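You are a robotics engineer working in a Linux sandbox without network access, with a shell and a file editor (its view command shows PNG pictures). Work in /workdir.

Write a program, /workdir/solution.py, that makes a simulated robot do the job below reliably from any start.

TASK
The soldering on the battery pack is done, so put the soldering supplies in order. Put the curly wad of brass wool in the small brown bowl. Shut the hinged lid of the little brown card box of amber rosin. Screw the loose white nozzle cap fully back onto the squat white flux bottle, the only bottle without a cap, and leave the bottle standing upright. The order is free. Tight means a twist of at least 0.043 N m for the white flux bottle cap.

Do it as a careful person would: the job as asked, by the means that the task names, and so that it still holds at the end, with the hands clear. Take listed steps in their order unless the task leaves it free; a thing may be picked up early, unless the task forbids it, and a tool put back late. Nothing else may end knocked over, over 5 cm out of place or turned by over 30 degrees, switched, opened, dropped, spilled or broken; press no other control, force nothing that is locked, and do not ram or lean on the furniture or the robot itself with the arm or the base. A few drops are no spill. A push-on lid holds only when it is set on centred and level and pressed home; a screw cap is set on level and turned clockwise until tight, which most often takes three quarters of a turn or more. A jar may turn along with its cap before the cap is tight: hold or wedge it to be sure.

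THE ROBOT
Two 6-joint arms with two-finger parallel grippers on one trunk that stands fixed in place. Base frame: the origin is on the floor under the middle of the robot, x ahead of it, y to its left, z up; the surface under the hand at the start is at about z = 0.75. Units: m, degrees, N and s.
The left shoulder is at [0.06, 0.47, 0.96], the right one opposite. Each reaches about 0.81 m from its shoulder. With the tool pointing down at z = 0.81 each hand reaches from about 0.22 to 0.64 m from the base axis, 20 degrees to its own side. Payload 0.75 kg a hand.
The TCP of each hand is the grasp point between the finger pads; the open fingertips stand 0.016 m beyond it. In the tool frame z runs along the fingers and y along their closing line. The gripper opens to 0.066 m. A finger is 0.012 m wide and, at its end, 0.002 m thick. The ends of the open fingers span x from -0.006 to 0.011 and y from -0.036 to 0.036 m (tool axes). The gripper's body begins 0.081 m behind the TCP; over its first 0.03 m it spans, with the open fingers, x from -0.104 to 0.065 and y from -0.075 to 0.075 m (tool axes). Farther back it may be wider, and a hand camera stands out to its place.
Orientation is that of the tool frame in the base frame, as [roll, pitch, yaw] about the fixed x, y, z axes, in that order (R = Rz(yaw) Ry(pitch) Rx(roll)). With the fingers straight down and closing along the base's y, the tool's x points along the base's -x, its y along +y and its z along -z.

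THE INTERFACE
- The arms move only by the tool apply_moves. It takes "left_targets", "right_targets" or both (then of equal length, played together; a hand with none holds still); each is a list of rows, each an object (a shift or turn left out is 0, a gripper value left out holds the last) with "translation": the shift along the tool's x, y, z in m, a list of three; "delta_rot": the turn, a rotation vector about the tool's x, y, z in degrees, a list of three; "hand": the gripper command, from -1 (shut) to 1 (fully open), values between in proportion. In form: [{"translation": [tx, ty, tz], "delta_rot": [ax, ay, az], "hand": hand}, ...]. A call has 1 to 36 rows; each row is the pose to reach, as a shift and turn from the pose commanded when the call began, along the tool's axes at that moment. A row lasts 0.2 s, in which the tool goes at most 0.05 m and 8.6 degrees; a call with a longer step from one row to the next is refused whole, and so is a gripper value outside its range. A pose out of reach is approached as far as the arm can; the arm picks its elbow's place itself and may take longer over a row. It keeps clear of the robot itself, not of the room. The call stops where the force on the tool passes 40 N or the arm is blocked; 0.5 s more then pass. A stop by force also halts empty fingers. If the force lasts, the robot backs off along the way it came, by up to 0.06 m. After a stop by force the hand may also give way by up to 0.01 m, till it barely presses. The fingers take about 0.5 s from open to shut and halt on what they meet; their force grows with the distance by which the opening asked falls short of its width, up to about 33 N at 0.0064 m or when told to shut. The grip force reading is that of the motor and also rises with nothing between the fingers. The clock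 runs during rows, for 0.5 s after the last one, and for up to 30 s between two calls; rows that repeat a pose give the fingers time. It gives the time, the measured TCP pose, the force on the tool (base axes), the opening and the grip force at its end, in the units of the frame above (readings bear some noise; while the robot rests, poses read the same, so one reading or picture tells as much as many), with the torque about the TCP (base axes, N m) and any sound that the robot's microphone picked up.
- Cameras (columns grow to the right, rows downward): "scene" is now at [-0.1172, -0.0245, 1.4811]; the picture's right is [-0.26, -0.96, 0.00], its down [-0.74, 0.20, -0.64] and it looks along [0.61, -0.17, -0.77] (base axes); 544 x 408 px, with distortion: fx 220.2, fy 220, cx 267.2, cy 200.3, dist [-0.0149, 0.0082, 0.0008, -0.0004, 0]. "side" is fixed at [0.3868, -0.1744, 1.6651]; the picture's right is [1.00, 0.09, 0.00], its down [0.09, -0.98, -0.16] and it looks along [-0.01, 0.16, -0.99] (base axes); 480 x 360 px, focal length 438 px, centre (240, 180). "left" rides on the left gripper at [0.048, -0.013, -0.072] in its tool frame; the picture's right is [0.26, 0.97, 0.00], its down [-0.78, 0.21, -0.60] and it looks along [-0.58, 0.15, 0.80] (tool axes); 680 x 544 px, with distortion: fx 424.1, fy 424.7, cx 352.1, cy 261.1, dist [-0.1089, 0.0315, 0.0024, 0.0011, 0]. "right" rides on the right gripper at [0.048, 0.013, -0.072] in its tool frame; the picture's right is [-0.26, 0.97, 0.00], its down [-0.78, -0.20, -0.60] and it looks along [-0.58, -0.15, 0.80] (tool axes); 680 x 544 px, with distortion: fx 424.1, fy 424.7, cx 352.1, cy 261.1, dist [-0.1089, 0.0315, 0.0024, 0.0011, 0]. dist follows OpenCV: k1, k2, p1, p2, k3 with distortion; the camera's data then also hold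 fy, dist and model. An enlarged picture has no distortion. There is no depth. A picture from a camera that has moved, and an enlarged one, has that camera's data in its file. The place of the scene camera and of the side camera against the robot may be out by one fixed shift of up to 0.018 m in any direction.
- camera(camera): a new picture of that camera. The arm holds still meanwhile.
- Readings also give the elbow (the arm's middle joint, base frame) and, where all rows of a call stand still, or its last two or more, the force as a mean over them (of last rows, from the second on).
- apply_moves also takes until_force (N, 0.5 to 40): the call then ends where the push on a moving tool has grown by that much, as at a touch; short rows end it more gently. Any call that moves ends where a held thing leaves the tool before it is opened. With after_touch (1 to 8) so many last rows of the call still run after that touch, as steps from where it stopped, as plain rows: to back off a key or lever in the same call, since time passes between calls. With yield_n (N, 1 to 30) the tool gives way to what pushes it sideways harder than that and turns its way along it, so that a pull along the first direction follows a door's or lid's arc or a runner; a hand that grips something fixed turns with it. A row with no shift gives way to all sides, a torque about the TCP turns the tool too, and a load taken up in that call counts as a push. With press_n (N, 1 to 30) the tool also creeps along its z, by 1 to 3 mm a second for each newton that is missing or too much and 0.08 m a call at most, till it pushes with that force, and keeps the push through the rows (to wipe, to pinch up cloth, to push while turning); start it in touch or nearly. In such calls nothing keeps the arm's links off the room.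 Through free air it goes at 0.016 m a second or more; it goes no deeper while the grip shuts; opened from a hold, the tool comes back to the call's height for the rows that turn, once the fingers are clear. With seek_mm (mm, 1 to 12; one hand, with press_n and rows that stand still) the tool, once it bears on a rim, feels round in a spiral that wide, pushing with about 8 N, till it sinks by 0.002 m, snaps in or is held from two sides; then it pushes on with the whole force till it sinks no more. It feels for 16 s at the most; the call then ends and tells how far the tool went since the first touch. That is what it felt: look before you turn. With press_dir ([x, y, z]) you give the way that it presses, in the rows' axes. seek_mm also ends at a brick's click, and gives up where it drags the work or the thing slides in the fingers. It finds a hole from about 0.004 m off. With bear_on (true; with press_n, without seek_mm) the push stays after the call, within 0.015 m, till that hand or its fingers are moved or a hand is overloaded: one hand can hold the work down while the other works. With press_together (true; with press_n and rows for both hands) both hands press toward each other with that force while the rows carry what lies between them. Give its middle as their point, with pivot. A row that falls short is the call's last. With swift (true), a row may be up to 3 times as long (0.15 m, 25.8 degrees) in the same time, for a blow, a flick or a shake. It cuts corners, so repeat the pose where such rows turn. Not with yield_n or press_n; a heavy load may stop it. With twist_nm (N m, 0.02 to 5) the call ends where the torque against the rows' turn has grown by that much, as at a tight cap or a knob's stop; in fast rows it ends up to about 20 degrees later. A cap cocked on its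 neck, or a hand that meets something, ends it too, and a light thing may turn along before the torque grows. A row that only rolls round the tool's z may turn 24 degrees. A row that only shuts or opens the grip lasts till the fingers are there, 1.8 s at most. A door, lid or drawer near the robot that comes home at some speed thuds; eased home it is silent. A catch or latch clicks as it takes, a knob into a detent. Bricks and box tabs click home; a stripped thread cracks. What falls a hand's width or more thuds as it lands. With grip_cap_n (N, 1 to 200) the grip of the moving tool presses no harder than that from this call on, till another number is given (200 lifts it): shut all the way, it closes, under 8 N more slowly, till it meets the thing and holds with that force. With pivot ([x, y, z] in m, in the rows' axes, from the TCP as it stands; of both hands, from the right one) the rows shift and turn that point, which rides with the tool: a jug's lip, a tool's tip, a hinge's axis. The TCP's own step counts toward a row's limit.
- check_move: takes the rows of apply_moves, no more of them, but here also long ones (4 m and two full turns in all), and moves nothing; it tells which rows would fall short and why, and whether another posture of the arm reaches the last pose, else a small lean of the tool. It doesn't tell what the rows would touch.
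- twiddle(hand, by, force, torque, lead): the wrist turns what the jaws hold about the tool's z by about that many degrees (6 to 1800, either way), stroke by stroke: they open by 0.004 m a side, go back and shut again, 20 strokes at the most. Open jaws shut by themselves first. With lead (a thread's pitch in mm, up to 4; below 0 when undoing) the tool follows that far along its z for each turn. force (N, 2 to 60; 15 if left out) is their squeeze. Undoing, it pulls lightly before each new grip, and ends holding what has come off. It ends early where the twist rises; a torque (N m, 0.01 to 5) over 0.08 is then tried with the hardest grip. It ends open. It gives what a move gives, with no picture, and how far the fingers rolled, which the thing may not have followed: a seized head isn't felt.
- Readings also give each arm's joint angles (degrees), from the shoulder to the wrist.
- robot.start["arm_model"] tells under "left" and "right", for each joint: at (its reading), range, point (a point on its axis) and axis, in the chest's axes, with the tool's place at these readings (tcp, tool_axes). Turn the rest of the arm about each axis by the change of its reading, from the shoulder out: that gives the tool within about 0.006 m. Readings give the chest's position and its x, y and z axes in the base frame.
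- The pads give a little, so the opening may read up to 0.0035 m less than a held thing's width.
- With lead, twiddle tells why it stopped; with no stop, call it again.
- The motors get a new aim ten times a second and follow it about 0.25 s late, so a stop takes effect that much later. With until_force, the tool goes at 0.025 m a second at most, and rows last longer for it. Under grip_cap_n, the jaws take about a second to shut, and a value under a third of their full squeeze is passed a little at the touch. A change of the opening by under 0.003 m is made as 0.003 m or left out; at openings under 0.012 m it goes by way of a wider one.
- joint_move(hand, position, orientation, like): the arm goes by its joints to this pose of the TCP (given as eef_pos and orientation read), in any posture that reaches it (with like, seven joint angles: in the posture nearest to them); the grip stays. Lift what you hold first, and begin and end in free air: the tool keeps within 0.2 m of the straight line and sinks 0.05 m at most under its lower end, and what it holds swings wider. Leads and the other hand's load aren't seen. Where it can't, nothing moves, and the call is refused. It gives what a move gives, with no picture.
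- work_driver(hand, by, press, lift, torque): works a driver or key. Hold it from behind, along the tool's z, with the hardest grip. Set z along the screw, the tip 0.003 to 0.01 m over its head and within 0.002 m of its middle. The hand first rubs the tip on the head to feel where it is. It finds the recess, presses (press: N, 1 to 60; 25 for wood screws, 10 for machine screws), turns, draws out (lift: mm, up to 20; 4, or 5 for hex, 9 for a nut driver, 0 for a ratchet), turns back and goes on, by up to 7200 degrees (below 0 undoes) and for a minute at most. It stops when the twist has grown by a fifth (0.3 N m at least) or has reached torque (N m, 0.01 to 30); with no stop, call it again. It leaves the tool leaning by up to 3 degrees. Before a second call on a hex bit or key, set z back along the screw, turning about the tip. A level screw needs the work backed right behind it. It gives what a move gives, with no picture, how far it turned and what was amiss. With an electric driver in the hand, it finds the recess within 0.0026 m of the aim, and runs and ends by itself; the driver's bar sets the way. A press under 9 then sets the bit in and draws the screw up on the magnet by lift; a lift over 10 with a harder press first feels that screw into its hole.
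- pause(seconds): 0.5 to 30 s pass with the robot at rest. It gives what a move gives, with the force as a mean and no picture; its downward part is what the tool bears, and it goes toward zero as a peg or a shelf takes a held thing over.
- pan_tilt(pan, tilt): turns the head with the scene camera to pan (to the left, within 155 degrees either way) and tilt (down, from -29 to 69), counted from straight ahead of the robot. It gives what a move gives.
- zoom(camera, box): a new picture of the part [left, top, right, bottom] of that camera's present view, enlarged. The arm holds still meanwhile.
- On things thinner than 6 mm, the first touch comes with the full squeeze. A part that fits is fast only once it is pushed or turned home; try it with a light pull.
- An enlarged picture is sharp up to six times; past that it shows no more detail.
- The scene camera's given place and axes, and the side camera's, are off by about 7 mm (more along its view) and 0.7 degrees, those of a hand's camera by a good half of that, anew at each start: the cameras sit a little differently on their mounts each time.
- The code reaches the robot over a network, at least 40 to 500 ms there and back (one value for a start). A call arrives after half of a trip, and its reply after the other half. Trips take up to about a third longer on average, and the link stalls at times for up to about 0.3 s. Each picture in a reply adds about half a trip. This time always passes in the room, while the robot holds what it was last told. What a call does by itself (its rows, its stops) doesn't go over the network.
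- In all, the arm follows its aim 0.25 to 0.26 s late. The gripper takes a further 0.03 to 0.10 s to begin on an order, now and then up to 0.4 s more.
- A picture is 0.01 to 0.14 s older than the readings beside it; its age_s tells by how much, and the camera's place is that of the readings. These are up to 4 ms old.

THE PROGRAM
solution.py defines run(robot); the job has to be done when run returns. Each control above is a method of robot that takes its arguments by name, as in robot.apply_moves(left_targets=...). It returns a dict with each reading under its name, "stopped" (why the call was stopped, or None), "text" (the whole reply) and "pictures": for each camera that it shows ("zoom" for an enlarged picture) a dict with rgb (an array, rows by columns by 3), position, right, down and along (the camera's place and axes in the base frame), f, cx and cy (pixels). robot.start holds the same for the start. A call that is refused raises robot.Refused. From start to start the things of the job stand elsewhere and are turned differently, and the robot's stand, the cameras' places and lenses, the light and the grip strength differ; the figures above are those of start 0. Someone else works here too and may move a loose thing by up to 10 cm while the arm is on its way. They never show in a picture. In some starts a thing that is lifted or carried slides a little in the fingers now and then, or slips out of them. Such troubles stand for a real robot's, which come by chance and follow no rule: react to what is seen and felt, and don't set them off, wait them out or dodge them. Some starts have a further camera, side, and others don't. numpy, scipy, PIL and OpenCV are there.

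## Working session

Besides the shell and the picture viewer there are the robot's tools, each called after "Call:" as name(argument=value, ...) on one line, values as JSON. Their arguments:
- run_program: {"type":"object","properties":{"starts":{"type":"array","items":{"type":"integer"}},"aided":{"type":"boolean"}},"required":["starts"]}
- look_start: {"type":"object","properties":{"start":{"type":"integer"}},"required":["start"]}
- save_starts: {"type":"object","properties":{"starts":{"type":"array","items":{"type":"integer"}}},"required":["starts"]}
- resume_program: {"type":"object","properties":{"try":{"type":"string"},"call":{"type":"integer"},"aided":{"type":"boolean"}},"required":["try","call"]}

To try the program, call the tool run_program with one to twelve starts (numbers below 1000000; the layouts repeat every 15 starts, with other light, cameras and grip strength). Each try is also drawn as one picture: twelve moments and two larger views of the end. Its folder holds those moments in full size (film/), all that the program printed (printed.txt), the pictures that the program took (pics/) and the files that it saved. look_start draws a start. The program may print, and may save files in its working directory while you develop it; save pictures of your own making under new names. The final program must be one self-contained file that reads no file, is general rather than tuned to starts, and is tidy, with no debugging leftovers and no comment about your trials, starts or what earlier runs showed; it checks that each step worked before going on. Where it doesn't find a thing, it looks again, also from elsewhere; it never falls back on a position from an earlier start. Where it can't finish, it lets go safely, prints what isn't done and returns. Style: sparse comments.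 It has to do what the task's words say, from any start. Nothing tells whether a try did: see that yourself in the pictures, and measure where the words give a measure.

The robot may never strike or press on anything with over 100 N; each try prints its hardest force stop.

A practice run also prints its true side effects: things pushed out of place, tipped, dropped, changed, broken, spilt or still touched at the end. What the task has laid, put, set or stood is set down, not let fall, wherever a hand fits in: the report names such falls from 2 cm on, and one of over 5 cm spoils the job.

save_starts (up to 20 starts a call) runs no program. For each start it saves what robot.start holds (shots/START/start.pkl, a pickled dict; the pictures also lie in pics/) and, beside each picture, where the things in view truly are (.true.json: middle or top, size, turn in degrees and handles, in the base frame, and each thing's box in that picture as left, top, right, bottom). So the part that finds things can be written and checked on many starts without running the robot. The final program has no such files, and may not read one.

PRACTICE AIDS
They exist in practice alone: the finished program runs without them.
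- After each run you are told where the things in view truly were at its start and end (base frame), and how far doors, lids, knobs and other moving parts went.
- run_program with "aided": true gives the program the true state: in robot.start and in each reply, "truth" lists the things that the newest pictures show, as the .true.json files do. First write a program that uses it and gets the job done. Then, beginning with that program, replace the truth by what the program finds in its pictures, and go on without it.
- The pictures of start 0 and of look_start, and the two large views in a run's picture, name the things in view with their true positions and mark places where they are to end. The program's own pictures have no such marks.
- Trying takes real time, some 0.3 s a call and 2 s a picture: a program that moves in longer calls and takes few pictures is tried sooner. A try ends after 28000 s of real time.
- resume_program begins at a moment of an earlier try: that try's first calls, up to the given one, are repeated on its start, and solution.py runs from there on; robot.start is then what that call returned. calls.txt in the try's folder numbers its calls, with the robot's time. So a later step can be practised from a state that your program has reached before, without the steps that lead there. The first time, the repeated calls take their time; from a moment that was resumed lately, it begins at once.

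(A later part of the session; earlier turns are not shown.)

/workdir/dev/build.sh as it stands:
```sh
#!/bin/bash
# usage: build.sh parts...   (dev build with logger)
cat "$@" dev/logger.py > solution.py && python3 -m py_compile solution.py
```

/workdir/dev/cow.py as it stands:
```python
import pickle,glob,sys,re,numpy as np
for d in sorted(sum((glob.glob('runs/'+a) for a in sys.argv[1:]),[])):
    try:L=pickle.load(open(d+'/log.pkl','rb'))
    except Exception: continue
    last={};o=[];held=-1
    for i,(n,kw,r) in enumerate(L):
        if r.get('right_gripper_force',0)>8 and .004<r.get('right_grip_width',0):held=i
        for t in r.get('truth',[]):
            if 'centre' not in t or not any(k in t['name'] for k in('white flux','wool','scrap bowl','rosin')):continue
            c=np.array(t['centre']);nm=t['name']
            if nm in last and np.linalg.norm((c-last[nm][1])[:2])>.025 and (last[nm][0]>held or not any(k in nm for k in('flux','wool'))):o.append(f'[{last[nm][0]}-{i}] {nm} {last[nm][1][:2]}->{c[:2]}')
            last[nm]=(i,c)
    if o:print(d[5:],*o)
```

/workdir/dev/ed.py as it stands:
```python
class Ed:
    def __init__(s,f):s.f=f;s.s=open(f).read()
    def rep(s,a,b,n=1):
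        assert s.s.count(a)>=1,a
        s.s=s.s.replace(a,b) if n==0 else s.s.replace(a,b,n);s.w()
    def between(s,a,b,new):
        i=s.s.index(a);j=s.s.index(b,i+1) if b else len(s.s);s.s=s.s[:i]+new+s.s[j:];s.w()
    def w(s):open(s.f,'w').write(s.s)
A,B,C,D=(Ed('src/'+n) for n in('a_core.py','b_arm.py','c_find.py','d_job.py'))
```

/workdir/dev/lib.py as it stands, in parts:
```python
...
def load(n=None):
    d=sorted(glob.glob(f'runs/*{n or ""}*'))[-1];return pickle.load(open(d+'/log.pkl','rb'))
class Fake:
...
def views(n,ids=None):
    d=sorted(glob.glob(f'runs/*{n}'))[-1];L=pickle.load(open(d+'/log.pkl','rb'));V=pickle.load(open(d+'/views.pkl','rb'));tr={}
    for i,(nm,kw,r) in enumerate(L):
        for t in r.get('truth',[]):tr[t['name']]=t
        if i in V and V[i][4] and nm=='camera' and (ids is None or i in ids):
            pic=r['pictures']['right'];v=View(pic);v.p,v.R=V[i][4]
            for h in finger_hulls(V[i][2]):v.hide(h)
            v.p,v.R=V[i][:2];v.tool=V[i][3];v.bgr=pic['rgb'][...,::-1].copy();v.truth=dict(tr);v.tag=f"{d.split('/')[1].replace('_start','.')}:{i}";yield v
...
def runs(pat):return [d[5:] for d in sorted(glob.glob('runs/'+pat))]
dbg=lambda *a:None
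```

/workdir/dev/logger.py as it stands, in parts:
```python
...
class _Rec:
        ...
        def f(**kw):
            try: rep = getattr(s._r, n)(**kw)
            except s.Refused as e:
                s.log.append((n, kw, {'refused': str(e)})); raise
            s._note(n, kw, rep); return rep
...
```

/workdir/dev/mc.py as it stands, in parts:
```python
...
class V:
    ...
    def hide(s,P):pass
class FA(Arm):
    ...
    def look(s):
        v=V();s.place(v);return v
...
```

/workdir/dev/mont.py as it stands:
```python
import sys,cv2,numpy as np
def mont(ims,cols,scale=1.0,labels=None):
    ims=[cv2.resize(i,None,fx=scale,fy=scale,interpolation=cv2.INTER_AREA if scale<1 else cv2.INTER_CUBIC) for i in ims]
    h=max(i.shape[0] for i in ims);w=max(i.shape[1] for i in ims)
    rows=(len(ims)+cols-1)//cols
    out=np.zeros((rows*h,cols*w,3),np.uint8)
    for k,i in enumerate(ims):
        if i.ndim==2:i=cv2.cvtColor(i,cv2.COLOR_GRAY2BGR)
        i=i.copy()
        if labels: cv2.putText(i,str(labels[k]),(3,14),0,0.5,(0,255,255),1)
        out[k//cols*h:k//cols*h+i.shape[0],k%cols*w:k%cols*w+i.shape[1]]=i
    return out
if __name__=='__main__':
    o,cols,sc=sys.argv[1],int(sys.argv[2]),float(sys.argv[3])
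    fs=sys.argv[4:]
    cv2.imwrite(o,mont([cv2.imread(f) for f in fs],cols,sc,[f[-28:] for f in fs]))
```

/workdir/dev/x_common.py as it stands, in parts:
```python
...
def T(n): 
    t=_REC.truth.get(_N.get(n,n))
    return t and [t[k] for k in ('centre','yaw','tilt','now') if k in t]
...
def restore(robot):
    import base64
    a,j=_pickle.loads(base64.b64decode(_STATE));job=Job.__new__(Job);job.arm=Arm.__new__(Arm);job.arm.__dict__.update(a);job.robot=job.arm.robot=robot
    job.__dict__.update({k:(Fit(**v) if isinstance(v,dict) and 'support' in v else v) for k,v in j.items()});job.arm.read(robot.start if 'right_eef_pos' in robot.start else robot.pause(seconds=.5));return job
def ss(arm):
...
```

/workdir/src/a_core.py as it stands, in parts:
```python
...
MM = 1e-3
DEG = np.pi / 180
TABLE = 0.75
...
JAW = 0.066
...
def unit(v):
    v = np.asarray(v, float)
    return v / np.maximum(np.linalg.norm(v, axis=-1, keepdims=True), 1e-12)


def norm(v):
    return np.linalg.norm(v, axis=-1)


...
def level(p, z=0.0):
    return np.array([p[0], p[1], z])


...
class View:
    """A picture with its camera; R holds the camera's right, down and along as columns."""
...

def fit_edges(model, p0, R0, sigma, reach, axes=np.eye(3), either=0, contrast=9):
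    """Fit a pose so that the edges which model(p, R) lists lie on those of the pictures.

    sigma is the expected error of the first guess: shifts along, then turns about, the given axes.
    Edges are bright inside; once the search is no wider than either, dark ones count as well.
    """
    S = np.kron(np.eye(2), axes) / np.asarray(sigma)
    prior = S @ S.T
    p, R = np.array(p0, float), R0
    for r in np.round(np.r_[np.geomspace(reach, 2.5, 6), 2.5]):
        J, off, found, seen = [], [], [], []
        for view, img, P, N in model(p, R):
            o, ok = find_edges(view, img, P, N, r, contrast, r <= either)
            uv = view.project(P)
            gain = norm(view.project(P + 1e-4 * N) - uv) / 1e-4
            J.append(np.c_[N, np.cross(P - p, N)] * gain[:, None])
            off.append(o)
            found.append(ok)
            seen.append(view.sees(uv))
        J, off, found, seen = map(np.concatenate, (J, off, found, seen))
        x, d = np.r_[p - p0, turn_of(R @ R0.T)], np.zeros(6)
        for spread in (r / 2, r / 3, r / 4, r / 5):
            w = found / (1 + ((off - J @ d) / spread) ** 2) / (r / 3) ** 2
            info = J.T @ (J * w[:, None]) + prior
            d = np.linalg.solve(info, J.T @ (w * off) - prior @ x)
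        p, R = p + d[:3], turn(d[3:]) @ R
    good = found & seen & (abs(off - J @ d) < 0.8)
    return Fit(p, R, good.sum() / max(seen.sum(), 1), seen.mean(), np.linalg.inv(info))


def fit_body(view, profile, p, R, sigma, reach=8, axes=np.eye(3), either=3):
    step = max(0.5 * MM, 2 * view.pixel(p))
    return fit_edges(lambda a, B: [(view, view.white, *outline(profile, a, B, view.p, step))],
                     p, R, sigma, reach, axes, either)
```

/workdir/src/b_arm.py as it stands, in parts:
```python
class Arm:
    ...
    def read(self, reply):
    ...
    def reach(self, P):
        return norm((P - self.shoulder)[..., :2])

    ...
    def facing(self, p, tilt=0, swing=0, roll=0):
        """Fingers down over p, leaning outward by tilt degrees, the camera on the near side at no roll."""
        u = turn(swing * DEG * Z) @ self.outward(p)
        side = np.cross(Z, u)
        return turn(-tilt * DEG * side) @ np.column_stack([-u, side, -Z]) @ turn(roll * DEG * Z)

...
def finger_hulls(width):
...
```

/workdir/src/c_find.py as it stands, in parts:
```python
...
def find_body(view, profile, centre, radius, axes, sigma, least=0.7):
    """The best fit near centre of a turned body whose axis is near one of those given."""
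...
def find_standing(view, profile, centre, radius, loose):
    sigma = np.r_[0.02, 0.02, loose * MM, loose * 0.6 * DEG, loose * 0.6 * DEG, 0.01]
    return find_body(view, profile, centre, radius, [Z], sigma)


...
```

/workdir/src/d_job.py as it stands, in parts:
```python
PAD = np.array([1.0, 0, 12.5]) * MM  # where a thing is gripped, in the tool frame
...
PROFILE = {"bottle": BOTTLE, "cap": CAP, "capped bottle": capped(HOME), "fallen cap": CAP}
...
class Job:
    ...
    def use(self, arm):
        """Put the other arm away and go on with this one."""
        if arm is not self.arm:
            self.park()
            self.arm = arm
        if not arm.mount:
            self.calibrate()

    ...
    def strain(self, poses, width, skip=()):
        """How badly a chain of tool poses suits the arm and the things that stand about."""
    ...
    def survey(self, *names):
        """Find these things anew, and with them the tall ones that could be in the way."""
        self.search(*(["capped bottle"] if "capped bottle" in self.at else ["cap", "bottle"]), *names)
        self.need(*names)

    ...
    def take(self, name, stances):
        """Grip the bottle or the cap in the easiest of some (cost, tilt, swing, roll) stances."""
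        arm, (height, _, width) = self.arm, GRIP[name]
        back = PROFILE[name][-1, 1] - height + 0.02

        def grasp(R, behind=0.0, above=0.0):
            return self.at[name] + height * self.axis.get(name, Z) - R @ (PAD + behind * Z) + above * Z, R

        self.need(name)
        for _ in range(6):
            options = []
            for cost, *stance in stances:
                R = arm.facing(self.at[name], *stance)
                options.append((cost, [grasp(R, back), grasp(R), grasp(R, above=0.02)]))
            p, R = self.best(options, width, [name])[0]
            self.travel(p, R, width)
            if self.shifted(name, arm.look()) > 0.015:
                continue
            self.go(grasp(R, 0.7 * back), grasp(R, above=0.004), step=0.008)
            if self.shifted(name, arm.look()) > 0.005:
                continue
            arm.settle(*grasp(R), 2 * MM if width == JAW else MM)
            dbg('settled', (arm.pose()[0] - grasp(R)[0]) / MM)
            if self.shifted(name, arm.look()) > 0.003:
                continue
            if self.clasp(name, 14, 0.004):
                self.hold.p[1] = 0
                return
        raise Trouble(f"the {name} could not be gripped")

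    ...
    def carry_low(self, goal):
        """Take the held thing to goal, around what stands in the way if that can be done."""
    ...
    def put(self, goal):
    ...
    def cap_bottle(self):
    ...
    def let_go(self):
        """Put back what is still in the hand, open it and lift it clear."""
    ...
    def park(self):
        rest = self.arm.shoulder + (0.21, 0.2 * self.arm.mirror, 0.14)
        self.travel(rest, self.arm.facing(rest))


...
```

```bash
cd /workdir && python3 - <<'E'
exec(open('dev/ed.py').read())
A.rep("def fit_edges(model, p0, R0, sigma, reach, axes=np.eye(3), either=0, contrast=9):","def fit_edges(model, p0, R0, sigma, reach, axes=np.eye(3), either=0, rough=0.0, contrast=9):")
A.rep("""    Edges are bright inside; once the search is no wider than either, dark ones count as well.
""","""    Edges are bright inside; once the search is no wider than either, dark ones count as well.
    rough is how far the model itself may be off.
""")
A.rep("good = found & seen & (abs(off - J @ d) < 0.8)","good = found & seen & (abs(off - J @ d) < np.maximum(0.8, rough * norm(J[:, :3])))")
A.rep("p, R, sigma, reach, axes, either)","p, R, sigma, reach, axes, either, 0.015 * profile[:, 0].max())")
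E
cat > dev/t32.py <<'E'
exec(open('dev/lib.py').read())
import re
sigma=np.r_[.02,.02,2*MM,1.2*DEG,1.2*DEG,.01]
sc=lambda v,n,c:(lambda f:round(float(f.score),2) if f else 0)(find_body(v,PROFILE[n],c,.03,[Z],sigma,0))
o=[]
for n,d,c in pickle.load(open('dev/close226.pkl','rb')):
    v=View.__new__(View);v.__dict__.update(d);o.append(sc(v,'bottle',c))
print('226',o)
ims=[];lab=[];new=[];false=[];rg=np.random.default_rng(0)
for r in runs('028*')+runs('03[0235]*'):
    want={};b=None;last={}
    for l in open(f'runs/{r}/dbg.txt'):
        w=l.split()
        if len(w)>2 and w[1]=='body':b=float(w[2])
        m=re.match(r'\[(\d+)\] sight (bottle|cap|capped bottle) ([\d.]+) (False|\[[^\]]*\])',l)
        if m:
            if m[4]!='False':last[m[2]]=np.array(m[4][1:-1].split(),float)*MM
            if m[3]=='0.03' and (m[4]=='False' or b<.88):want[int(m[1])]=(m[2],last[m[2]],0 if m[4]=='False' else b)
    if not want:continue
    L=pickle.load(open(f'runs/{r}/log.pkl','rb'));V=pickle.load(open(f'runs/{r}/views.pkl','rb'))
    for i,(n,c,b) in want.items():
        pic=list(L[i][2]['pictures'].values())[0];v=View(pic);v.p,v.R=V[i][4]
        for h in finger_hulls(V[i][2]):v.hide(h)
        v.p,v.R=V[i][:2];s=sc(v,n,c);new.append((s,b,n,r,i,pic['rgb'][...,::-1]))
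new.sort(key=lambda a:a[0]);print([a[:5] for a in new[:12]],len(new))
cv2.imwrite('view/a.png',np.vstack([np.hstack([cv2.resize(a[5],None,fx=.5,fy=.5) for a in new[k:k+4]]) for k in(0,4)]))
E
python3 dev/t32.py
```

```text
226 [0.86, 0.83, 0.91, 0.84, 0.92, 0.84, 0.89, 0.81, 0.91, 0.84, 0.91, 0.83, 0.87, 0.84, 0.91, 0.83, 0.89, 0.83, 0.9, 0.82, 0.92, 0.78, 0.93]
[(0.2, 0, 'bottle', '033_start173', 135), (0.82, 0.72, 'bottle', '028_start145', 98), (0.83, 0.74, 'cap', '030_start148', 115), (0.84, 0.75, 'bottle', '035_start174', 151), (0.85, 0.77, 'bottle', '035_start174', 149), (0.86, 0.86, 'cap', '030_start148', 123), (0.88, 0.79, 'bottle', '028_start136', 86), (0.88, 0.78, 'bottle', '028_start136', 87), (0.89, 0.81, 'bottle', '028_start141', 87), (0.89, 0.75, 'bottle', '035_start174', 118), (0.9, 0.71, 'bottle', '035_start174', 121), (0.91, 0.84, 'capped bottle', '032_start204', 197)] 71
```

View /workdir/view/a.png

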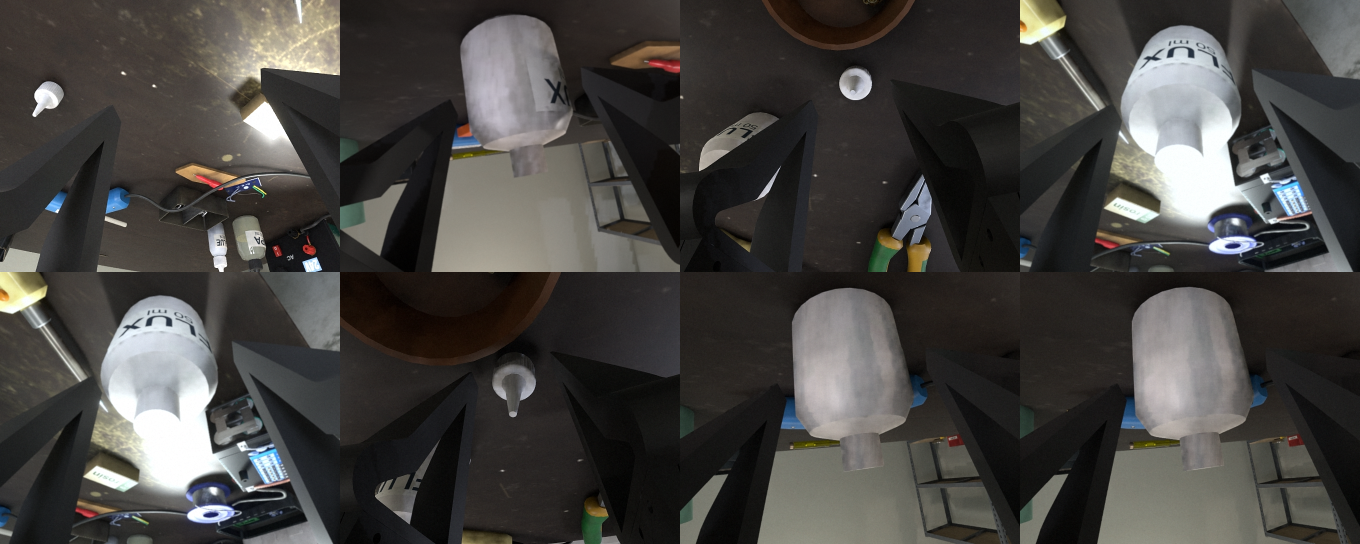

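```bash
cd /workdir && python3 dev/cow.py '0*' | cut -c1-150; WHO=bottle timeout 500 python3 dev/mc.py 0 90 | cut -c1-220
```

```text
11 bottle [617, -23] {('combination pliers', 'finger', 'put'): 2, ('combination pliers', 'finger', 'seat_cap>take'): 5}
24 bottle [608, -60] {('combination pliers', 'finger', 'put'): 2}
26 [500, 70] bottle [649, -10] {'cap_bottle>bring_near>bring_within>take:there is no free way': 2} FAIL ['cap_bottle']
29 bottle [631, -13] {('iron handle', 'body', 'put'): 5, ('switch', 'body', 'put'): 6}
36 bottle [604, -5] {('combination pliers', 'finger', 'seat_cap>take'): 5}
40 bottle [608, 0] {('glue gun', 'finger', 'take'): 7}
41 bottle [539, 12] {('iron tip', 'finger', 'sweep_lid>sweep_lid'): 3}
51 bottle [601, -1] {('combination pliers', 'finger', 'seat_cap>take'): 5}
59 [500, 70] bottle [649, -1] {'cap_bottle>bring_near>bring_within>take:there is no free way': 2} FAIL ['cap_bottle']
66 [500, 70] bottle [656, -14] {'cap_bottle>bring_near>bring_within>take:there is no free way': 2} FAIL ['cap_bottle']
71 bottle [586, -3] {('combination pliers', 'finger', 'seat_cap>take'): 5}
74 bottle [645, -12] {('iron handle', 'body', 'put'): 4, ('switch', 'body', 'put'): 4}
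81 bottle [595, -12] {('combination pliers', 'finger', 'seat_cap>take'): 5}
86 bottle [621, -55] {('combination pliers', 'finger', 'seat_cap>take'): 7}
89 bottle [588, 5] {('combination pliers', 'finger', 'seat_cap>take'): 6}
[(0.04, 'leftbring_near>bring_within>take>travel'), (0.078, 'leftbring_near>bring_within>take>travel'), (0.081, 'leftbring_near>bring_within>take>travel'), (0.091, 'leftbring_near>bring_within>take>travel')]
90 troubled 3 failed 3 moves 3.022222222222222 elbow [47.3  50.35 54.33]Traceback (most recent call last):
  File "/workdir/dev/cow.py", line 6, in <module>
    for i,(n,kw,r) in enumerate(L):
          ^^^^^^^^
ValueError: too many values to unpack (expected 3)
```

```bash
cd /workdir && python3 dev/cow.py '01[5-9]*' '02*' '03*' | cut -c1-150; python3 - <<'E'
import pickle,numpy as np
L=pickle.load(open('dev/layouts.pkl','rb'))
for i in range(15):
    l=L[i];b=np.array(l['white flux bottle']['centre'][:2])
    print(i,l['rosin box']['centre'][:2],b,round(np.hypot(*(b-(.06,-.47))),3),round(np.hypot(*(b-(.06,.47))),3))
l=L[1]
for n,o in l.items():
    if 'centre' in o and .55<o['centre'][0]<.8 and -.25<o['centre'][1]<.2:print(n,o['centre'],o.get('size'),o.get('yaw'))
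E
```

```text
016_start0 [20-21] brass wool wad [ 0.479 -0.039]->[ 0.415 -0.074]
018_start4 [18-19] brass wool wad [ 0.443 -0.08 ]->[ 0.39  -0.059]
019_start3 [132-133] white flux bottle [ 0.557 -0.043]->[ 0.606 -0.095]
019_start6 [33-34] white flux bottle [ 0.603 -0.054]->[ 0.568 -0.076] [35-36] white flux bottle [ 0.549 -0.087]->[ 0.526 -0.101] [41-42] brown scrap b
020_start11 [14-15] white flux bottle [ 0.574 -0.044]->[ 0.642 -0.059] [33-34] brass wool wad [ 0.485 -0.122]->[ 0.552 -0.317]
020_start14 [88-89] white flux bottle [ 0.603 -0.043]->[ 0.637 -0.097]
021_start106 [13-14] white flux bottle [ 0.555 -0.043]->[ 0.621 -0.093]
021_start118 [18-19] white flux bottle [ 0.567 -0.058]->[ 0.586 -0.076] [19-20] white flux bottle [ 0.586 -0.076]->[ 0.615 -0.102]
022_start125 [28-29] brass wool wad [ 0.445 -0.048]->[ 0.408 -0.089]
022_start132 [25-26] brass wool wad [ 0.434 -0.117]->[ 0.468 -0.129]
022_start134 [13-14] white flux bottle [ 0.603 -0.043]->[ 0.546 -0.041]
025_start122 [115-116] white flux bottle [ 0.439 -0.111]->[ 0.467 -0.122] [116-117] white flux bottle [ 0.467 -0.122]->[ 0.517 -0.141]
026_start120 [26-27] brass wool wad [ 0.479 -0.039]->[ 0.459 -0.055] [27-28] brass wool wad [ 0.459 -0.055]->[ 0.436 -0.074] [28-29] brass wool wad [ 
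028_start136 [28-29] white flux bottle [ 0.562 -0.047]->[ 0.61 -0.07]
029_start135 [58-59] brass wool wad [ 0.511 -0.318]->[ 0.549 -0.329]
029_start139 [26-27] brass wool wad [ 0.443 -0.08 ]->[ 0.391 -0.056] [103-104] brass wool wad [ 0.516 -0.184]->[ 0.517 -0.157]
033_start160 [127-128] white flux bottle [0.567 0.015]->[ 0.438 -0.002]
033_start173 [117-118] white flux bottle [ 0.523 -0.025]->[ 0.44 -0.04] [133-134] white flux bottle [ 0.439 -0.041]->[ 0.397 -0.081] [134-135] white f
035_start161 [75-76] white flux bottle [ 0.582 -0.046]->[ 0.634 -0.057]
035_start163 [78-79] white flux bottle [ 0.561 -0.06 ]->[ 0.514 -0.076]
035_start174 [124-125] white flux bottle [ 0.575 -0.025]->[0.36  0.016]
035_start175 [144-145] white flux bottle [0.566 0.016]->[0.435 0.001]
0 [0.45, 0.07] [ 0.567 -0.031] 0.671 0.713
1 [0.45, 0.07] [ 0.555 -0.043] 0.654 0.713
2 [0.45, 0.02] [ 0.516 -0.092] 0.592 0.724
3 [0.45, 0.07] [ 0.557 -0.043] 0.655 0.714
4 [0.45, 0.07] [ 0.543 -0.048] 0.641 0.708
5 [0.45, 0.07] [ 0.527 -0.054] 0.625 0.702
6 [0.5, 0.07] [ 0.603 -0.054] 0.684 0.755
7 [0.45, 0.07] [ 0.542 -0.06 ] 0.633 0.716
8 [0.45, 0.07] [ 0.524 -0.025] 0.643 0.678
9 [0.5, 0.07] [ 0.576 -0.028] 0.679 0.717
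10 [0.45, 0.12] [0.567 0.015] 0.702 0.681
11 [0.5, 0.07] [ 0.574 -0.044] 0.668 0.727
12 [0.45, 0.02] [ 0.512 -0.072] 0.602 0.706
13 [0.45, 0.07] [ 0.567 -0.058] 0.653 0.732
14 [0.5, 0.07] [ 0.603 -0.043] 0.691 0.747
white flux bottle [0.555, -0.043, 0.785] [0.049, 0.048, 0.07] 172.0
mint pen cup [0.755, -0.195, 0.796] [0.073, 0.073, 0.092] -90.0
plywood slat [0.559, 0.094, 0.752] [0.095, 0.042, 0.005] -90.0
red test probe [0.564, 0.093, 0.759] [0.047, 0.011, 0.008] -94.0
glue gun trigger [0.694, -0.038, 0.763] None None
case screw [0.631, 0.077, 0.756] [0.006, 0.005, 0.013] 95.0
glue gun [0.693, -0.033, 0.763] [0.186, 0.101, 0.026] -98.0
old circuit board [0.566, 0.164, 0.753] [0.057, 0.06, 0.006] -119.0
```

```bash
cd /workdir && python3 - <<'E'
exec(open('dev/ed.py').read())
C.rep("return find_body(view, profile, centre, radius, [Z], sigma)","return find_body(view, profile, centre, radius, [Z], sigma, 0.6 if radius < 0.05 else 0.7)")
D.rep("""        for _ in range(6):
            options = []
            for cost, *stance in stances:
                R = arm.facing(self.at[name], *stance)
                options.append((cost, [grasp(R, back), grasp(R), grasp(R, above=0.02)]))
""","""        for attempt in range(6):
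            options = []
            for cost, *stance in stances:
                R = arm.facing(self.at[name], *stance)
                whim = 0.15 * max(0, attempt - 1) * np.random.rand()  # later attempts come from other sides
                options.append((cost + whim, [grasp(R, back), grasp(R), grasp(R, above=0.02)]))
""")
E
cat > dev/f5.py <<'E'


def run(robot):
    job = Job(robot)
    job.use(job.right)
    job.survey("box")
    k = int(robot.start['right_eef_pos'][0] * 1e4) % 3
    rho = (0.72, 0.732, 0.742)[k]
    x = min(job.at['box'][0] + 0.19, 0.675)
    goal = np.array([x, -0.47 + np.sqrt(rho ** 2 - (x - job.right.shoulder[0]) ** 2), TABLE])
    dbg('INJECT', goal / MM, job.right.reach(goal))
    job.take('bottle', [(abs(t - 57) / 5, t, 0, 0) for t in range(51, 64, 2)])
    job.carry_low(goal + 0.012 * Z)
    job.put(goal)
    job.arm.look(); print('put out at', T('bottle'))
    job.needs_left = lambda p: False
    for _ in range(3):
        dbg('STEP cap_bottle')
        try:
            job.cap_bottle(); break
        except (Trouble, robot.Refused) as trouble:
            print('TROUBLE', trouble); dbg('TROUBLE', trouble); job.let_go()
    job.park()
E
dev/build.sh src/*.py dev/x_common.py dev/f5.py
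```

```text
(no output)
```

Call:
run_program(starts=[226,180,184,186,189,194], aided=true)

```text
start 226: the program ran to its end; ended at 51 s after 32 calls; force stops 0; side effects: none; picture: runs/038_start226/film.png
truly, at the start (base frame, m): brass wool wad middle [0.482, -0.034, 0.758], turned 9.0 degrees; brown scrap bowl middle [0.54, -0.311, 0.764], turned 156.0 degrees; rosin box lid middle [0.469, 0.07, 0.779], turned to 110.0 degrees (shut 0.0, open 140.0); white flux bottle middle [0.555, -0.043, 0.785], turned 172.0 degrees; red balance wire middle [0.281, 0.131, 0.798]; white balance wire middle [0.272, 0.115, 0.797]; yellow balance wire middle [0.278, 0.14, 0.795]; bare battery pack middle [0.297, 0.124, 0.773], turned -106.0 degrees; work lamp head middle [0.512, 0.243, 0.919], turned to -0.0 degrees (shut -35.0, open 35.0); grey power lead middle [0.359, 0.191, 0.779]; red power lead middle [0.225, 0.112, 0.79]; solder wire middle [0.413, 0.192, 0.78]; solder spool middle [0.425, 0.19, 0.763], turned -90.0 degrees; rosin box middle [0.45, 0.07, 0.757], turned -90.0 degrees; pink wire offcut middle [0.371, 0.2, 0.751]; steel tweezers middle [0.287, 0.251, 0.754], turned -69.0 degrees
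truly, at the end (base frame, m): brass wool wad middle [0.482, -0.034, 0.758], turned 9.0 degrees; brown scrap bowl middle [0.54, -0.311, 0.764], turned 156.0 degrees; rosin box lid middle [0.469, 0.07, 0.779], turned to 110.0 degrees (shut 0.0, open 140.0); white flux bottle middle [0.555, -0.043, 0.785], turned 172.0 degrees; white flux bottle cap middle [0.54, -0.115, 0.768], turned -90.0 degrees; rosin box middle [0.45, 0.07, 0.757], turned -90.0 degrees; soldering iron middle [0.328, -0.067, 0.76], turned -118.0 degrees; iron switch middle [0.304, -0.115, 0.773], turned to -12.0 degrees (shut -12.0, open 12.0); plywood slat middle [0.559, 0.094, 0.752], turned -90.0 degrees; red test probe middle [0.564, 0.093, 0.759], turned -94.0 degrees; work lamp head middle [0.512, 0.243, 0.919], turned to -0.0 degrees (shut -35.0, open 35.0); case screw middle [0.61, 0.106, 0.756], turned 100.0 degrees; white balance wire middle [0.272, 0.115, 0.797]; red balance wire middle [0.281, 0.131, 0.798]; case screw middle [0.631, 0.093, 0.756], turned -82.0 degrees; case screw middle [0.63, 0.1, 0.756], turned -83.0 degrees
truly, parts that move: rosin box lid turns from 0 (shut) to 140 (open) degrees: 110 at the start, 110 to 110 on the way, 110 at the end; work lamp head turns from -35 (shut) to 35 (open) degrees: -0 at the start, -0 to -0 on the way, -0 at the end; tweezers leg turns from 0 (shut) to 5 (open) degrees: -0 at the start, -0 to -0 on the way, -0 at the end; iron switch turns from -12 (shut) to 12 (open) degrees: -12 at the start, -12 to -12 on the way, -12 at the end; pliers handle turns from 0 (shut) to 32 (open) degrees: 0 at the start, 0 to 0 on the way, 0 at the end; glue gun trigger turns from 0 (shut) to 20 (open) degrees: -0 at the start, -0 to -0 on the way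, -0 at the end
Traceback (most recent call last):
  File "solution.py", line 1414, in run
    try: _run(_REC)
         ~~~~^^^^^^
  File "solution.py", line 1369, in run
    job.take('bottle', [(abs(t - 57) / 5, t, 0, 0) for t in range(51, 64, 2)])
    ~~~~~~~~^^^^^^^^^^^^^^^^^^^^^^^^^^^^^^^^^^^^^^^^^^^^^^^^^^^^^^^^^^^^^^^^^^
  File "solution.py", line 925, in take
    p, R = self.best(options, width, [name])[0]
           ~~~~~~~~~^^^^^^^^^^^^^^^^^^^^^^^^
  File "solution.py", line 767, in best
    raise Trouble("there is no free way")
<run_path>.Trouble: there is no free way

start 180: the program ran to its end; ended at 55 s after 32 calls; force stops 0; side effects: none; picture: runs/038_start180/film.png
truly, at the start (base frame, m): brass wool wad middle [0.479, -0.039, 0.758], turned 97.0 degrees; brown scrap bowl middle [0.516, -0.245, 0.764], turned -114.0 degrees; rosin box lid middle [0.469, 0.07, 0.779], turned to 110.0 degrees (shut 0.0, open 140.0); white flux bottle middle [0.567, -0.031, 0.785], turned 132.0 degrees; white balance wire middle [0.272, 0.115, 0.797]; red balance wire middle [0.281, 0.131, 0.798]; yellow balance wire middle [0.278, 0.14, 0.795]; red power lead middle [0.225, 0.112, 0.79]; bare battery pack middle [0.297, 0.124, 0.773], turned -106.0 degrees; grey power lead middle [0.359, 0.191, 0.779]; iron switch middle [0.304, -0.115, 0.773], turned to -12.0 degrees (shut -12.0, open 12.0); work lamp head middle [0.512, 0.244, 0.919], turned to -0.0 degrees (shut -35.0, open 35.0); solder wire middle [0.413, 0.192, 0.78]; soldering iron middle [0.328, -0.067, 0.76], turned -118.0 degrees; pink wire offcut middle [0.371, 0.2, 0.751]; tweezers leg middle [0.287, 0.237, 0.754], turned to -0.0 degrees (shut 0.0, open 5.0)
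truly, at the end (base frame, m): brass wool wad middle [0.479, -0.039, 0.758], turned 97.0 degrees; brown scrap bowl middle [0.516, -0.245, 0.764], turned -114.0 degrees; rosin box lid middle [0.469, 0.07, 0.779], turned to 110.0 degrees (shut 0.0, open 140.0); white flux bottle middle [0.567, -0.031, 0.785], turned 132.0 degrees; white flux bottle cap middle [0.54, -0.115, 0.768], turned -90.0 degrees; rosin box middle [0.45, 0.07, 0.757], turned -90.0 degrees; soldering iron middle [0.328, -0.067, 0.76], turned -118.0 degrees; iron switch middle [0.304, -0.115, 0.773], turned to -12.0 degrees (shut -12.0, open 12.0); plywood slat middle [0.559, 0.094, 0.752], turned -90.0 degrees; red test probe middle [0.564, 0.093, 0.759], turned -94.0 degrees; case screw middle [0.61, 0.107, 0.756], turned 100.0 degrees; case screw middle [0.631, 0.093, 0.756], turned -82.0 degrees; glue gun trigger middle [0.694, -0.038, 0.763], turned to -0.0 degrees (shut 0.0, open 20.0); case screw middle [0.63, 0.1, 0.756], turned -83.0 degrees; case screw middle [0.648, 0.079, 0.756], turned 94.0 degrees; work lamp head middle [0.512, 0.244, 0.919], turned to -0.0 degrees (shut -35.0, open 35.0)
truly, parts that move: rosin box lid turns from 0 (shut) to 140 (open) degrees: 110 at the start, 110 to 110 on the way, 110 at the end; iron switch turns from -12 (shut) to 12 (open) degrees: -12 at the start, -12 to -12 on the way, -12 at the end; work lamp head turns from -35 (shut) to 35 (open) degrees: -0 at the start, -0 to -0 on the way, -0 at the end; tweezers leg turns from 0 (shut) to 5 (open) degrees: -0 at the start, -0 to -0 on the way, -0 at the end; pliers handle turns from 0 (shut) to 32 (open) degrees: 0 at the start, 0 to 0 on the way, 0 at the end; glue gun trigger turns from 0 (shut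) to 20 (open) degrees: -0 at the start, -0 to -0 on the way, -0 at the end
Traceback (most recent call last):
  File "solution.py", line 1414, in run
    try: _run(_REC)
         ~~~~^^^^^^
  File "solution.py", line 1369, in run
    job.take('bottle', [(abs(t - 57) / 5, t, 0, 0) for t in range(51, 64, 2)])
    ~~~~~~~~^^^^^^^^^^^^^^^^^^^^^^^^^^^^^^^^^^^^^^^^^^^^^^^^^^^^^^^^^^^^^^^^^^
  File "solution.py", line 925, in take
    p, R = self.best(options, width, [name])[0]
           ~~~~~~~~~^^^^^^^^^^^^^^^^^^^^^^^^
  File "solution.py", line 767, in best
    raise Trouble("there is no free way")
<run_path>.Trouble: there is no free way

start 184: the program ran to its end; ended at 44 s after 31 calls; force stops 0; side effects: none; picture: runs/038_start184/film.png
truly, at the start (base frame, m): brass wool wad middle [0.443, -0.08, 0.758], turned -76.0 degrees; brown scrap bowl middle [0.564, -0.208, 0.764], turned -129.0 degrees; rosin box lid middle [0.469, 0.07, 0.779], turned to 110.0 degrees (shut 0.0, open 140.0); white flux bottle middle [0.543, -0.048, 0.785], turned 158.0 degrees; work lamp head middle [0.512, 0.243, 0.919], turned to -0.0 degrees (shut -35.0, open 35.0); red balance wire middle [0.281, 0.131, 0.798]; iron switch middle [0.304, -0.115, 0.773], turned to -12.0 degrees (shut -12.0, open 12.0); white balance wire middle [0.272, 0.115, 0.797]; yellow balance wire middle [0.278, 0.14, 0.795]; soldering iron middle [0.328, -0.067, 0.76], turned -118.0 degrees; grey power lead middle [0.359, 0.191, 0.779]; bare battery pack middle [0.297, 0.124, 0.773], turned -106.0 degrees; solder wire middle [0.413, 0.192, 0.78]; combination pliers middle [0.352, -0.251, 0.758], turned -90.0 degrees; pliers handle middle [0.324, -0.273, 0.758], turned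 to 0.0 degrees (shut 0.0, open 32.0); solder spool middle [0.425, 0.19, 0.763], turned -90.0 degrees
truly, at the end (base frame, m): brass wool wad middle [0.443, -0.08, 0.758], turned -76.0 degrees; brown scrap bowl middle [0.564, -0.208, 0.764], turned -129.0 degrees; rosin box lid middle [0.469, 0.07, 0.779], turned to 110.0 degrees (shut 0.0, open 140.0); white flux bottle middle [0.543, -0.048, 0.785], turned 158.0 degrees; soldering iron middle [0.328, -0.067, 0.76], turned -118.0 degrees; iron switch middle [0.304, -0.115, 0.773], turned to -12.0 degrees (shut -12.0, open 12.0); rosin box middle [0.45, 0.07, 0.757], turned -90.0 degrees; white balance wire middle [0.272, 0.115, 0.797]; red balance wire middle [0.281, 0.131, 0.798]; white flux bottle cap middle [0.54, -0.115, 0.768], turned -90.0 degrees; bare battery pack middle [0.297, 0.124, 0.773], turned -106.0 degrees; yellow balance wire middle [0.278, 0.14, 0.795]; solder wire middle [0.413, 0.192, 0.78]; grey power lead middle [0.359, 0.191, 0.779]; plywood slat middle [0.559, 0.094, 0.752], turned -90.0 degrees; red test probe middle [0.564, 0.093, 0.759], turned -94.0 degrees
truly, parts that move: rosin box lid turns from 0 (shut) to 140 (open) degrees: 110 at the start, 110 to 110 on the way, 110 at the end; work lamp head turns from -35 (shut) to 35 (open) degrees: -0 at the start, -0 to -0 on the way, -0 at the end; iron switch turns from -12 (shut) to 12 (open) degrees: -12 at the start, -12 to -12 on the way, -12 at the end; pliers handle turns from 0 (shut) to 32 (open) degrees: 0 at the start, 0 to 0 on the way, 0 at the end; tweezers leg turns from 0 (shut) to 5 (open) degrees: -0 at the start, -0 to -0 on the way, -0 at the end; glue gun trigger turns from 0 (shut) to 20 (open) degrees: -0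 at the start, -0 to -0 on the way, -0 at the end
Traceback (most recent call last):
  File "solution.py", line 1414, in run
    try: _run(_REC)
         ~~~~^^^^^^
  File "solution.py", line 1369, in run
    job.take('bottle', [(abs(t - 57) / 5, t, 0, 0) for t in range(51, 64, 2)])
    ~~~~~~~~^^^^^^^^^^^^^^^^^^^^^^^^^^^^^^^^^^^^^^^^^^^^^^^^^^^^^^^^^^^^^^^^^^
  File "solution.py", line 925, in take
    p, R = self.best(options, width, [name])[0]
           ~~~~~~~~~^^^^^^^^^^^^^^^^^^^^^^^^
  File "solution.py", line 767, in best
    raise Trouble("there is no free way")
<run_path>.Trouble: there is no free way

start 186: the program ran to its end; ended at 53 s after 32 calls; force stops 0; side effects: none; picture: runs/038_start186/film.png
truly, at the start (base frame, m): brass wool wad middle [0.518, -0.029, 0.758], turned -110.0 degrees; brown scrap bowl middle [0.563, -0.26, 0.764], turned 160.0 degrees; rosin box lid middle [0.519, 0.07, 0.779], turned to 110.0 degrees (shut 0.0, open 140.0); white flux bottle middle [0.603, -0.054, 0.785], turned 94.0 degrees; red balance wire middle [0.331, 0.131, 0.798]; white balance wire middle [0.322, 0.115, 0.797]; yellow balance wire middle [0.328, 0.14, 0.795]; red power lead middle [0.275, 0.112, 0.79]; bare battery pack middle [0.347, 0.124, 0.773], turned -106.0 degrees; grey power lead middle [0.409, 0.191, 0.779]; work lamp head middle [0.562, 0.244, 0.919], turned to -0.0 degrees (shut -35.0, open 35.0); solder wire middle [0.463, 0.192, 0.78]; tweezers leg middle [0.337, 0.237, 0.754], turned to -0.0 degrees (shut 0.0, open 5.0); steel tweezers middle [0.337, 0.251, 0.754], turned -69.0 degrees; pink wire offcut middle [0.421, 0.2, 0.751]; solder spool middle [0.475, 0.19, 0.763], turned -90.0 degrees
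truly, at the end (base frame, m): brass wool wad middle [0.518, -0.029, 0.758], turned -110.0 degrees; brown scrap bowl middle [0.563, -0.26, 0.764], turned 160.0 degrees; rosin box lid middle [0.519, 0.07, 0.779], turned to 110.0 degrees (shut 0.0, open 140.0); white flux bottle middle [0.603, -0.054, 0.785], turned 94.0 degrees; iron switch middle [0.354, -0.115, 0.773], turned to -12.0 degrees (shut -12.0, open 12.0); soldering iron middle [0.378, -0.067, 0.76], turned -118.0 degrees; rosin box middle [0.5, 0.07, 0.757], turned -90.0 degrees; white flux bottle cap middle [0.59, -0.115, 0.768], turned -90.0 degrees; white balance wire middle [0.322, 0.115, 0.797]; red balance wire middle [0.331, 0.131, 0.798]; bare battery pack middle [0.347, 0.124, 0.773], turned -106.0 degrees; yellow balance wire middle [0.328, 0.14, 0.795]; plywood slat middle [0.609, 0.094, 0.752], turned -90.0 degrees; red test probe middle [0.614, 0.093, 0.759], turned -94.0 degrees; combination pliers middle [0.402, -0.251, 0.758], turned -90.0 degrees; solder wire middle [0.463, 0.192, 0.78]
truly, parts that move: rosin box lid turns from 0 (shut) to 140 (open) degrees: 110 at the start, 110 to 110 on the way, 110 at the end; work lamp head turns from -35 (shut) to 35 (open) degrees: -0 at the start, -0 to -0 on the way, -0 at the end; tweezers leg turns from 0 (shut) to 5 (open) degrees: -0 at the start, -0 to -0 on the way, -0 at the end; iron switch turns from -12 (shut) to 12 (open) degrees: -12 at the start, -12 to -12 on the way, -12 at the end; pliers handle turns from 0 (shut) to 32 (open) degrees: 0 at the start, 0 to 0 on the way, 0 at the end; glue gun trigger turns from 0 (shut) to 20 (open) degrees: -0 at the start, -0 to -0 on the way, -0 at the end
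Traceback (most recent call last):
  File "solution.py", line 1414, in run
    try: _run(_REC)
         ~~~~^^^^^^
  File "solution.py", line 1369, in run
    job.take('bottle', [(abs(t - 57) / 5, t, 0, 0) for t in range(51, 64, 2)])
    ~~~~~~~~^^^^^^^^^^^^^^^^^^^^^^^^^^^^^^^^^^^^^^^^^^^^^^^^^^^^^^^^^^^^^^^^^^
  File "solution.py", line 925, in take
    p, R = self.best(options, width, [name])[0]
           ~~~~~~~~~^^^^^^^^^^^^^^^^^^^^^^^^
  File "solution.py", line 767, in best
    raise Trouble("there is no free way")
<run_path>.Trouble: there is no free way

start 189: the program ran to its end; ended at 44 s after 31 calls; force stops 0; side effects: none; picture: runs/038_start189/film.png
truly, at the start (base frame, m): brass wool wad middle [0.493, -0.053, 0.758], turned -61.0 degrees; brown scrap bowl middle [0.613, -0.234, 0.764], turned -13.0 degrees; rosin box lid middle [0.519, 0.07, 0.779], turned to 110.0 degrees (shut 0.0, open 140.0); white flux bottle middle [0.576, -0.028, 0.785], turned -95.0 degrees; white balance wire middle [0.322, 0.115, 0.797]; red balance wire middle [0.331, 0.131, 0.798]; red power lead middle [0.275, 0.112, 0.79]; yellow balance wire middle [0.328, 0.14, 0.795]; bare battery pack middle [0.347, 0.124, 0.773], turned -106.0 degrees; grey power lead middle [0.409, 0.191, 0.779]; iron switch middle [0.354, -0.115, 0.773], turned to -12.0 degrees (shut -12.0, open 12.0); tweezers leg middle [0.337, 0.237, 0.754], turned to -0.0 degrees (shut 0.0, open 5.0); steel tweezers middle [0.337, 0.251, 0.754], turned -69.0 degrees; soldering iron middle [0.378, -0.067, 0.76], turned -118.0 degrees; solder wire middle [0.463, 0.192, 0.78]; work lamp head middle [0.562, 0.244, 0.919], turned to -0.0 degrees (shut -35.0, open 35.0)
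truly, at the end (base frame, m): brass wool wad middle [0.493, -0.053, 0.758], turned -61.0 degrees; brown scrap bowl middle [0.613, -0.234, 0.764], turned -13.0 degrees; rosin box lid middle [0.519, 0.07, 0.779], turned to 110.0 degrees (shut 0.0, open 140.0); white flux bottle middle [0.576, -0.028, 0.785], turned -95.0 degrees; soldering iron middle [0.378, -0.067, 0.76], turned -118.0 degrees; iron switch middle [0.354, -0.115, 0.773], turned to -12.0 degrees (shut -12.0, open 12.0); rosin box middle [0.5, 0.07, 0.757], turned -90.0 degrees; white flux bottle cap middle [0.59, -0.115, 0.768], turned -90.0 degrees; white balance wire middle [0.322, 0.115, 0.797]; red balance wire middle [0.331, 0.131, 0.798]; bare battery pack middle [0.347, 0.124, 0.773], turned -106.0 degrees; yellow balance wire middle [0.328, 0.14, 0.795]; plywood slat middle [0.609, 0.094, 0.752], turned -90.0 degrees; red test probe middle [0.614, 0.093, 0.759], turned -94.0 degrees; solder wire middle [0.463, 0.192, 0.78]; combination pliers middle [0.402, -0.251, 0.758], turned -90.0 degrees
truly, parts that move: rosin box lid turns from 0 (shut) to 140 (open) degrees: 110 at the start, 110 to 110 on the way, 110 at the end; iron switch turns from -12 (shut) to 12 (open) degrees: -12 at the start, -12 to -12 on the way, -12 at the end; tweezers leg turns from 0 (shut) to 5 (open) degrees: -0 at the start, -0 to -0 on the way, -0 at the end; work lamp head turns from -35 (shut) to 35 (open) degrees: -0 at the start, -0 to -0 on the way, -0 at the end; pliers handle turns from 0 (shut) to 32 (open) degrees: 0 at the start, 0 to 0 on the way, 0 at the end; glue gun trigger turns from 0 (shut) to 20 (open) degrees: -0 at the start, -0 to -0 on the way, -0 at the end
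Traceback (most recent call last):
  File "solution.py", line 1414, in run
    try: _run(_REC)
         ~~~~^^^^^^
  File "solution.py", line 1369, in run
    job.take('bottle', [(abs(t - 57) / 5, t, 0, 0) for t in range(51, 64, 2)])
    ~~~~~~~~^^^^^^^^^^^^^^^^^^^^^^^^^^^^^^^^^^^^^^^^^^^^^^^^^^^^^^^^^^^^^^^^^^
  File "solution.py", line 925, in take
    p, R = self.best(options, width, [name])[0]
           ~~~~~~~~~^^^^^^^^^^^^^^^^^^^^^^^^
  File "solution.py", line 767, in best
    raise Trouble("there is no free way")
<run_path>.Trouble: there is no free way

start 194: the program ran to its end; ended at 60 s after 34 calls; force stops 0; side effects: none; picture: runs/038_start194/film.png
truly, at the start (base frame, m): brass wool wad middle [0.51, -0.103, 0.758], turned 13.0 degrees; brown scrap bowl middle [0.549, -0.26, 0.764], turned -4.0 degrees; rosin box lid middle [0.519, 0.07, 0.779], turned to 110.0 degrees (shut 0.0, open 140.0); white flux bottle middle [0.603, -0.043, 0.785], turned 107.0 degrees; red balance wire middle [0.331, 0.131, 0.798]; white balance wire middle [0.322, 0.115, 0.797]; yellow balance wire middle [0.328, 0.14, 0.795]; red power lead middle [0.275, 0.112, 0.79]; bare battery pack middle [0.347, 0.124, 0.773], turned -106.0 degrees; combination pliers middle [0.402, -0.251, 0.758], turned -90.0 degrees; pliers handle middle [0.374, -0.273, 0.758], turned to 0.0 degrees (shut 0.0, open 32.0); iron switch middle [0.354, -0.115, 0.773], turned to -12.0 degrees (shut -12.0, open 12.0); grey power lead middle [0.409, 0.191, 0.779]; soldering iron middle [0.378, -0.067, 0.76], turned -118.0 degrees; solder wire middle [0.463, 0.192, 0.78]; work lamp head middle [0.562, 0.243, 0.919], turned to -0.0 degrees (shut -35.0, open 35.0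)
truly, at the end (base frame, m): brass wool wad middle [0.51, -0.103, 0.758], turned 13.0 degrees; brown scrap bowl middle [0.549, -0.26, 0.764], turned -4.0 degrees; rosin box lid middle [0.519, 0.07, 0.779], turned to 110.0 degrees (shut 0.0, open 140.0); white flux bottle middle [0.555, -0.061, 0.785], turned 107.0 degrees; white flux bottle cap middle [0.59, -0.115, 0.768], turned -90.0 degrees; soldering iron middle [0.378, -0.067, 0.76], turned -118.0 degrees; rosin box middle [0.5, 0.07, 0.757], turned -90.0 degrees; iron switch middle [0.354, -0.115, 0.773], turned to -12.0 degrees (shut -12.0, open 12.0); plywood slat middle [0.609, 0.094, 0.752], turned -90.0 degrees; red test probe middle [0.614, 0.093, 0.759], turned -94.0 degrees; white balance wire middle [0.322, 0.115, 0.797]; red balance wire middle [0.331, 0.131, 0.798]; bare battery pack middle [0.347, 0.124, 0.773], turned -106.0 degrees; combination pliers middle [0.402, -0.251, 0.758], turned -90.0 degrees; yellow balance wire middle [0.328, 0.14, 0.795]; work lamp head middle [0.562, 0.243, 0.919], turned to -0.0 degrees (shut -35.0, open 35.0)
truly, parts that move: rosin box lid turns from 0 (shut) to 140 (open) degrees: 110 at the start, 110 to 110 on the way, 110 at the end; pliers handle turns from 0 (shut) to 32 (open) degrees: 0 at the start, 0 to 0 on the way, 0 at the end; iron switch turns from -12 (shut) to 12 (open) degrees: -12 at the start, -12 to -12 on the way, -12 at the end; work lamp head turns from -35 (shut) to 35 (open) degrees: -0 at the start, -0 to -0 on the way, -0 at the end; tweezers leg turns from 0 (shut) to 5 (open) degrees: -0 at the start, -0 to -0 on the way, -0 at the end; glue gun trigger turns from 0 (shut) to 20 (open) degrees: -0 at the start, -0 to -0 on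 the way, -0 at the end
Traceback (most recent call last):
  File "solution.py", line 1414, in run
    try: _run(_REC)
         ~~~~^^^^^^
  File "solution.py", line 1369, in run
    job.take('bottle', [(abs(t - 57) / 5, t, 0, 0) for t in range(51, 64, 2)])
    ~~~~~~~~^^^^^^^^^^^^^^^^^^^^^^^^^^^^^^^^^^^^^^^^^^^^^^^^^^^^^^^^^^^^^^^^^^
  File "solution.py", line 925, in take
    p, R = self.best(options, width, [name])[0]
           ~~~~~~~~~^^^^^^^^^^^^^^^^^^^^^^^^
  File "solution.py", line 767, in best
    raise Trouble("there is no free way")
<run_path>.Trouble: there is no free way
```

```bash
cd /workdir && cat > dev/t33.py <<'E'
exec(open('dev/lib.py').read())
L=load('037_start226');job=Job(Fake(L));arm=job.arm=job.right
height=.034
for rho in (.52,.56,.6,.64,.66,.68,.70,.72,.73,.74,.75):
    p=level(arm.shoulder,TABLE)+rho*unit([.56,.42,0]);job.at={'bottle':p};back=.07-height+.02
    def grasp(R,behind=0.,above=0.):return p+height*Z-R@(PAD+behind*Z)+above*Z,R
    o=[]
    for tilt in range(30,67,3):
        R=arm.facing(p,tilt,0,0)
        a=job.strain([grasp(R,back),grasp(R),grasp(R,above=.02)],JAW,['bottle']);b=job.strain([grasp(R),grasp(R,above=.02)],JAW,['bottle'])
        if b<20:o.append(f'{tilt}:{a:.1f}/{b:.1f}')
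    print(rho,*o)
E
python3 dev/t33.py
```

```text
0.52 30:0.8/0.8
0.56 30:0.3/0.3 33:0.7/0.7
0.6 30:0.0/0.0 33:0.2/0.2 36:0.7/0.7
0.64 30:0.0/0.0 33:0.0/0.0 36:0.2/0.1 39:0.6/0.5
0.66 30:0.0/0.0 33:0.0/0.0 36:0.0/0.0 39:0.3/0.2 42:0.9/0.7
0.68 30:1.4/1.4 33:0.3/0.3 36:0.0/0.0 39:0.1/0.1 42:0.6/0.4 45:21.3/0.9
0.7 36:1.7/1.7 39:0.5/0.5 42:0.4/0.2 45:0.9/0.5 48:21.8/1.2
0.72 42:2.5/2.4 45:1.6/1.3 48:21.7/1.1
0.73 45:3.3/3.1 48:2.6/2.0 51:22.7/1.9
0.74 51:23.9/3.1
0.75 54:25.8/4.5
```

```bash
cd /workdir && cat > dev/f5.py <<'E'


def run(robot):
    job = Job(robot)
    job.use(job.right)
    job.survey("box", "wool")
    k = int(robot.start['right_eef_pos'][0] * 1e4) % 2
    for rho in (0.70, (0.724, 0.732)[k]):
        x = min(job.at['box'][0] + 0.19, 0.675) - (0.73 - rho)
        goal = np.array([x, -0.47 + np.sqrt(rho ** 2 - (x - job.right.shoulder[0]) ** 2), TABLE])
        dbg('INJECT', goal / MM, job.right.reach(goal) / MM)
        job.take('bottle', [((52 - t) / 2, t, 0, 0) for t in range(34, 52)])
        job.carry_low(goal + 0.012 * Z)
        job.put(goal)
        job.arm.look(); print('put out at', T('bottle'))
    job.needs_left = lambda p: False
    for _ in range(3):
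        dbg('STEP cap_bottle')
        try:
            job.cap_bottle(); break
        except (Trouble, robot.Refused) as trouble:
            print('TROUBLE', trouble); dbg('TROUBLE', trouble); job.let_go()
    job.park()
E
dev/build.sh src/*.py dev/x_common.py dev/f5.py
```

```text
(no output)
```

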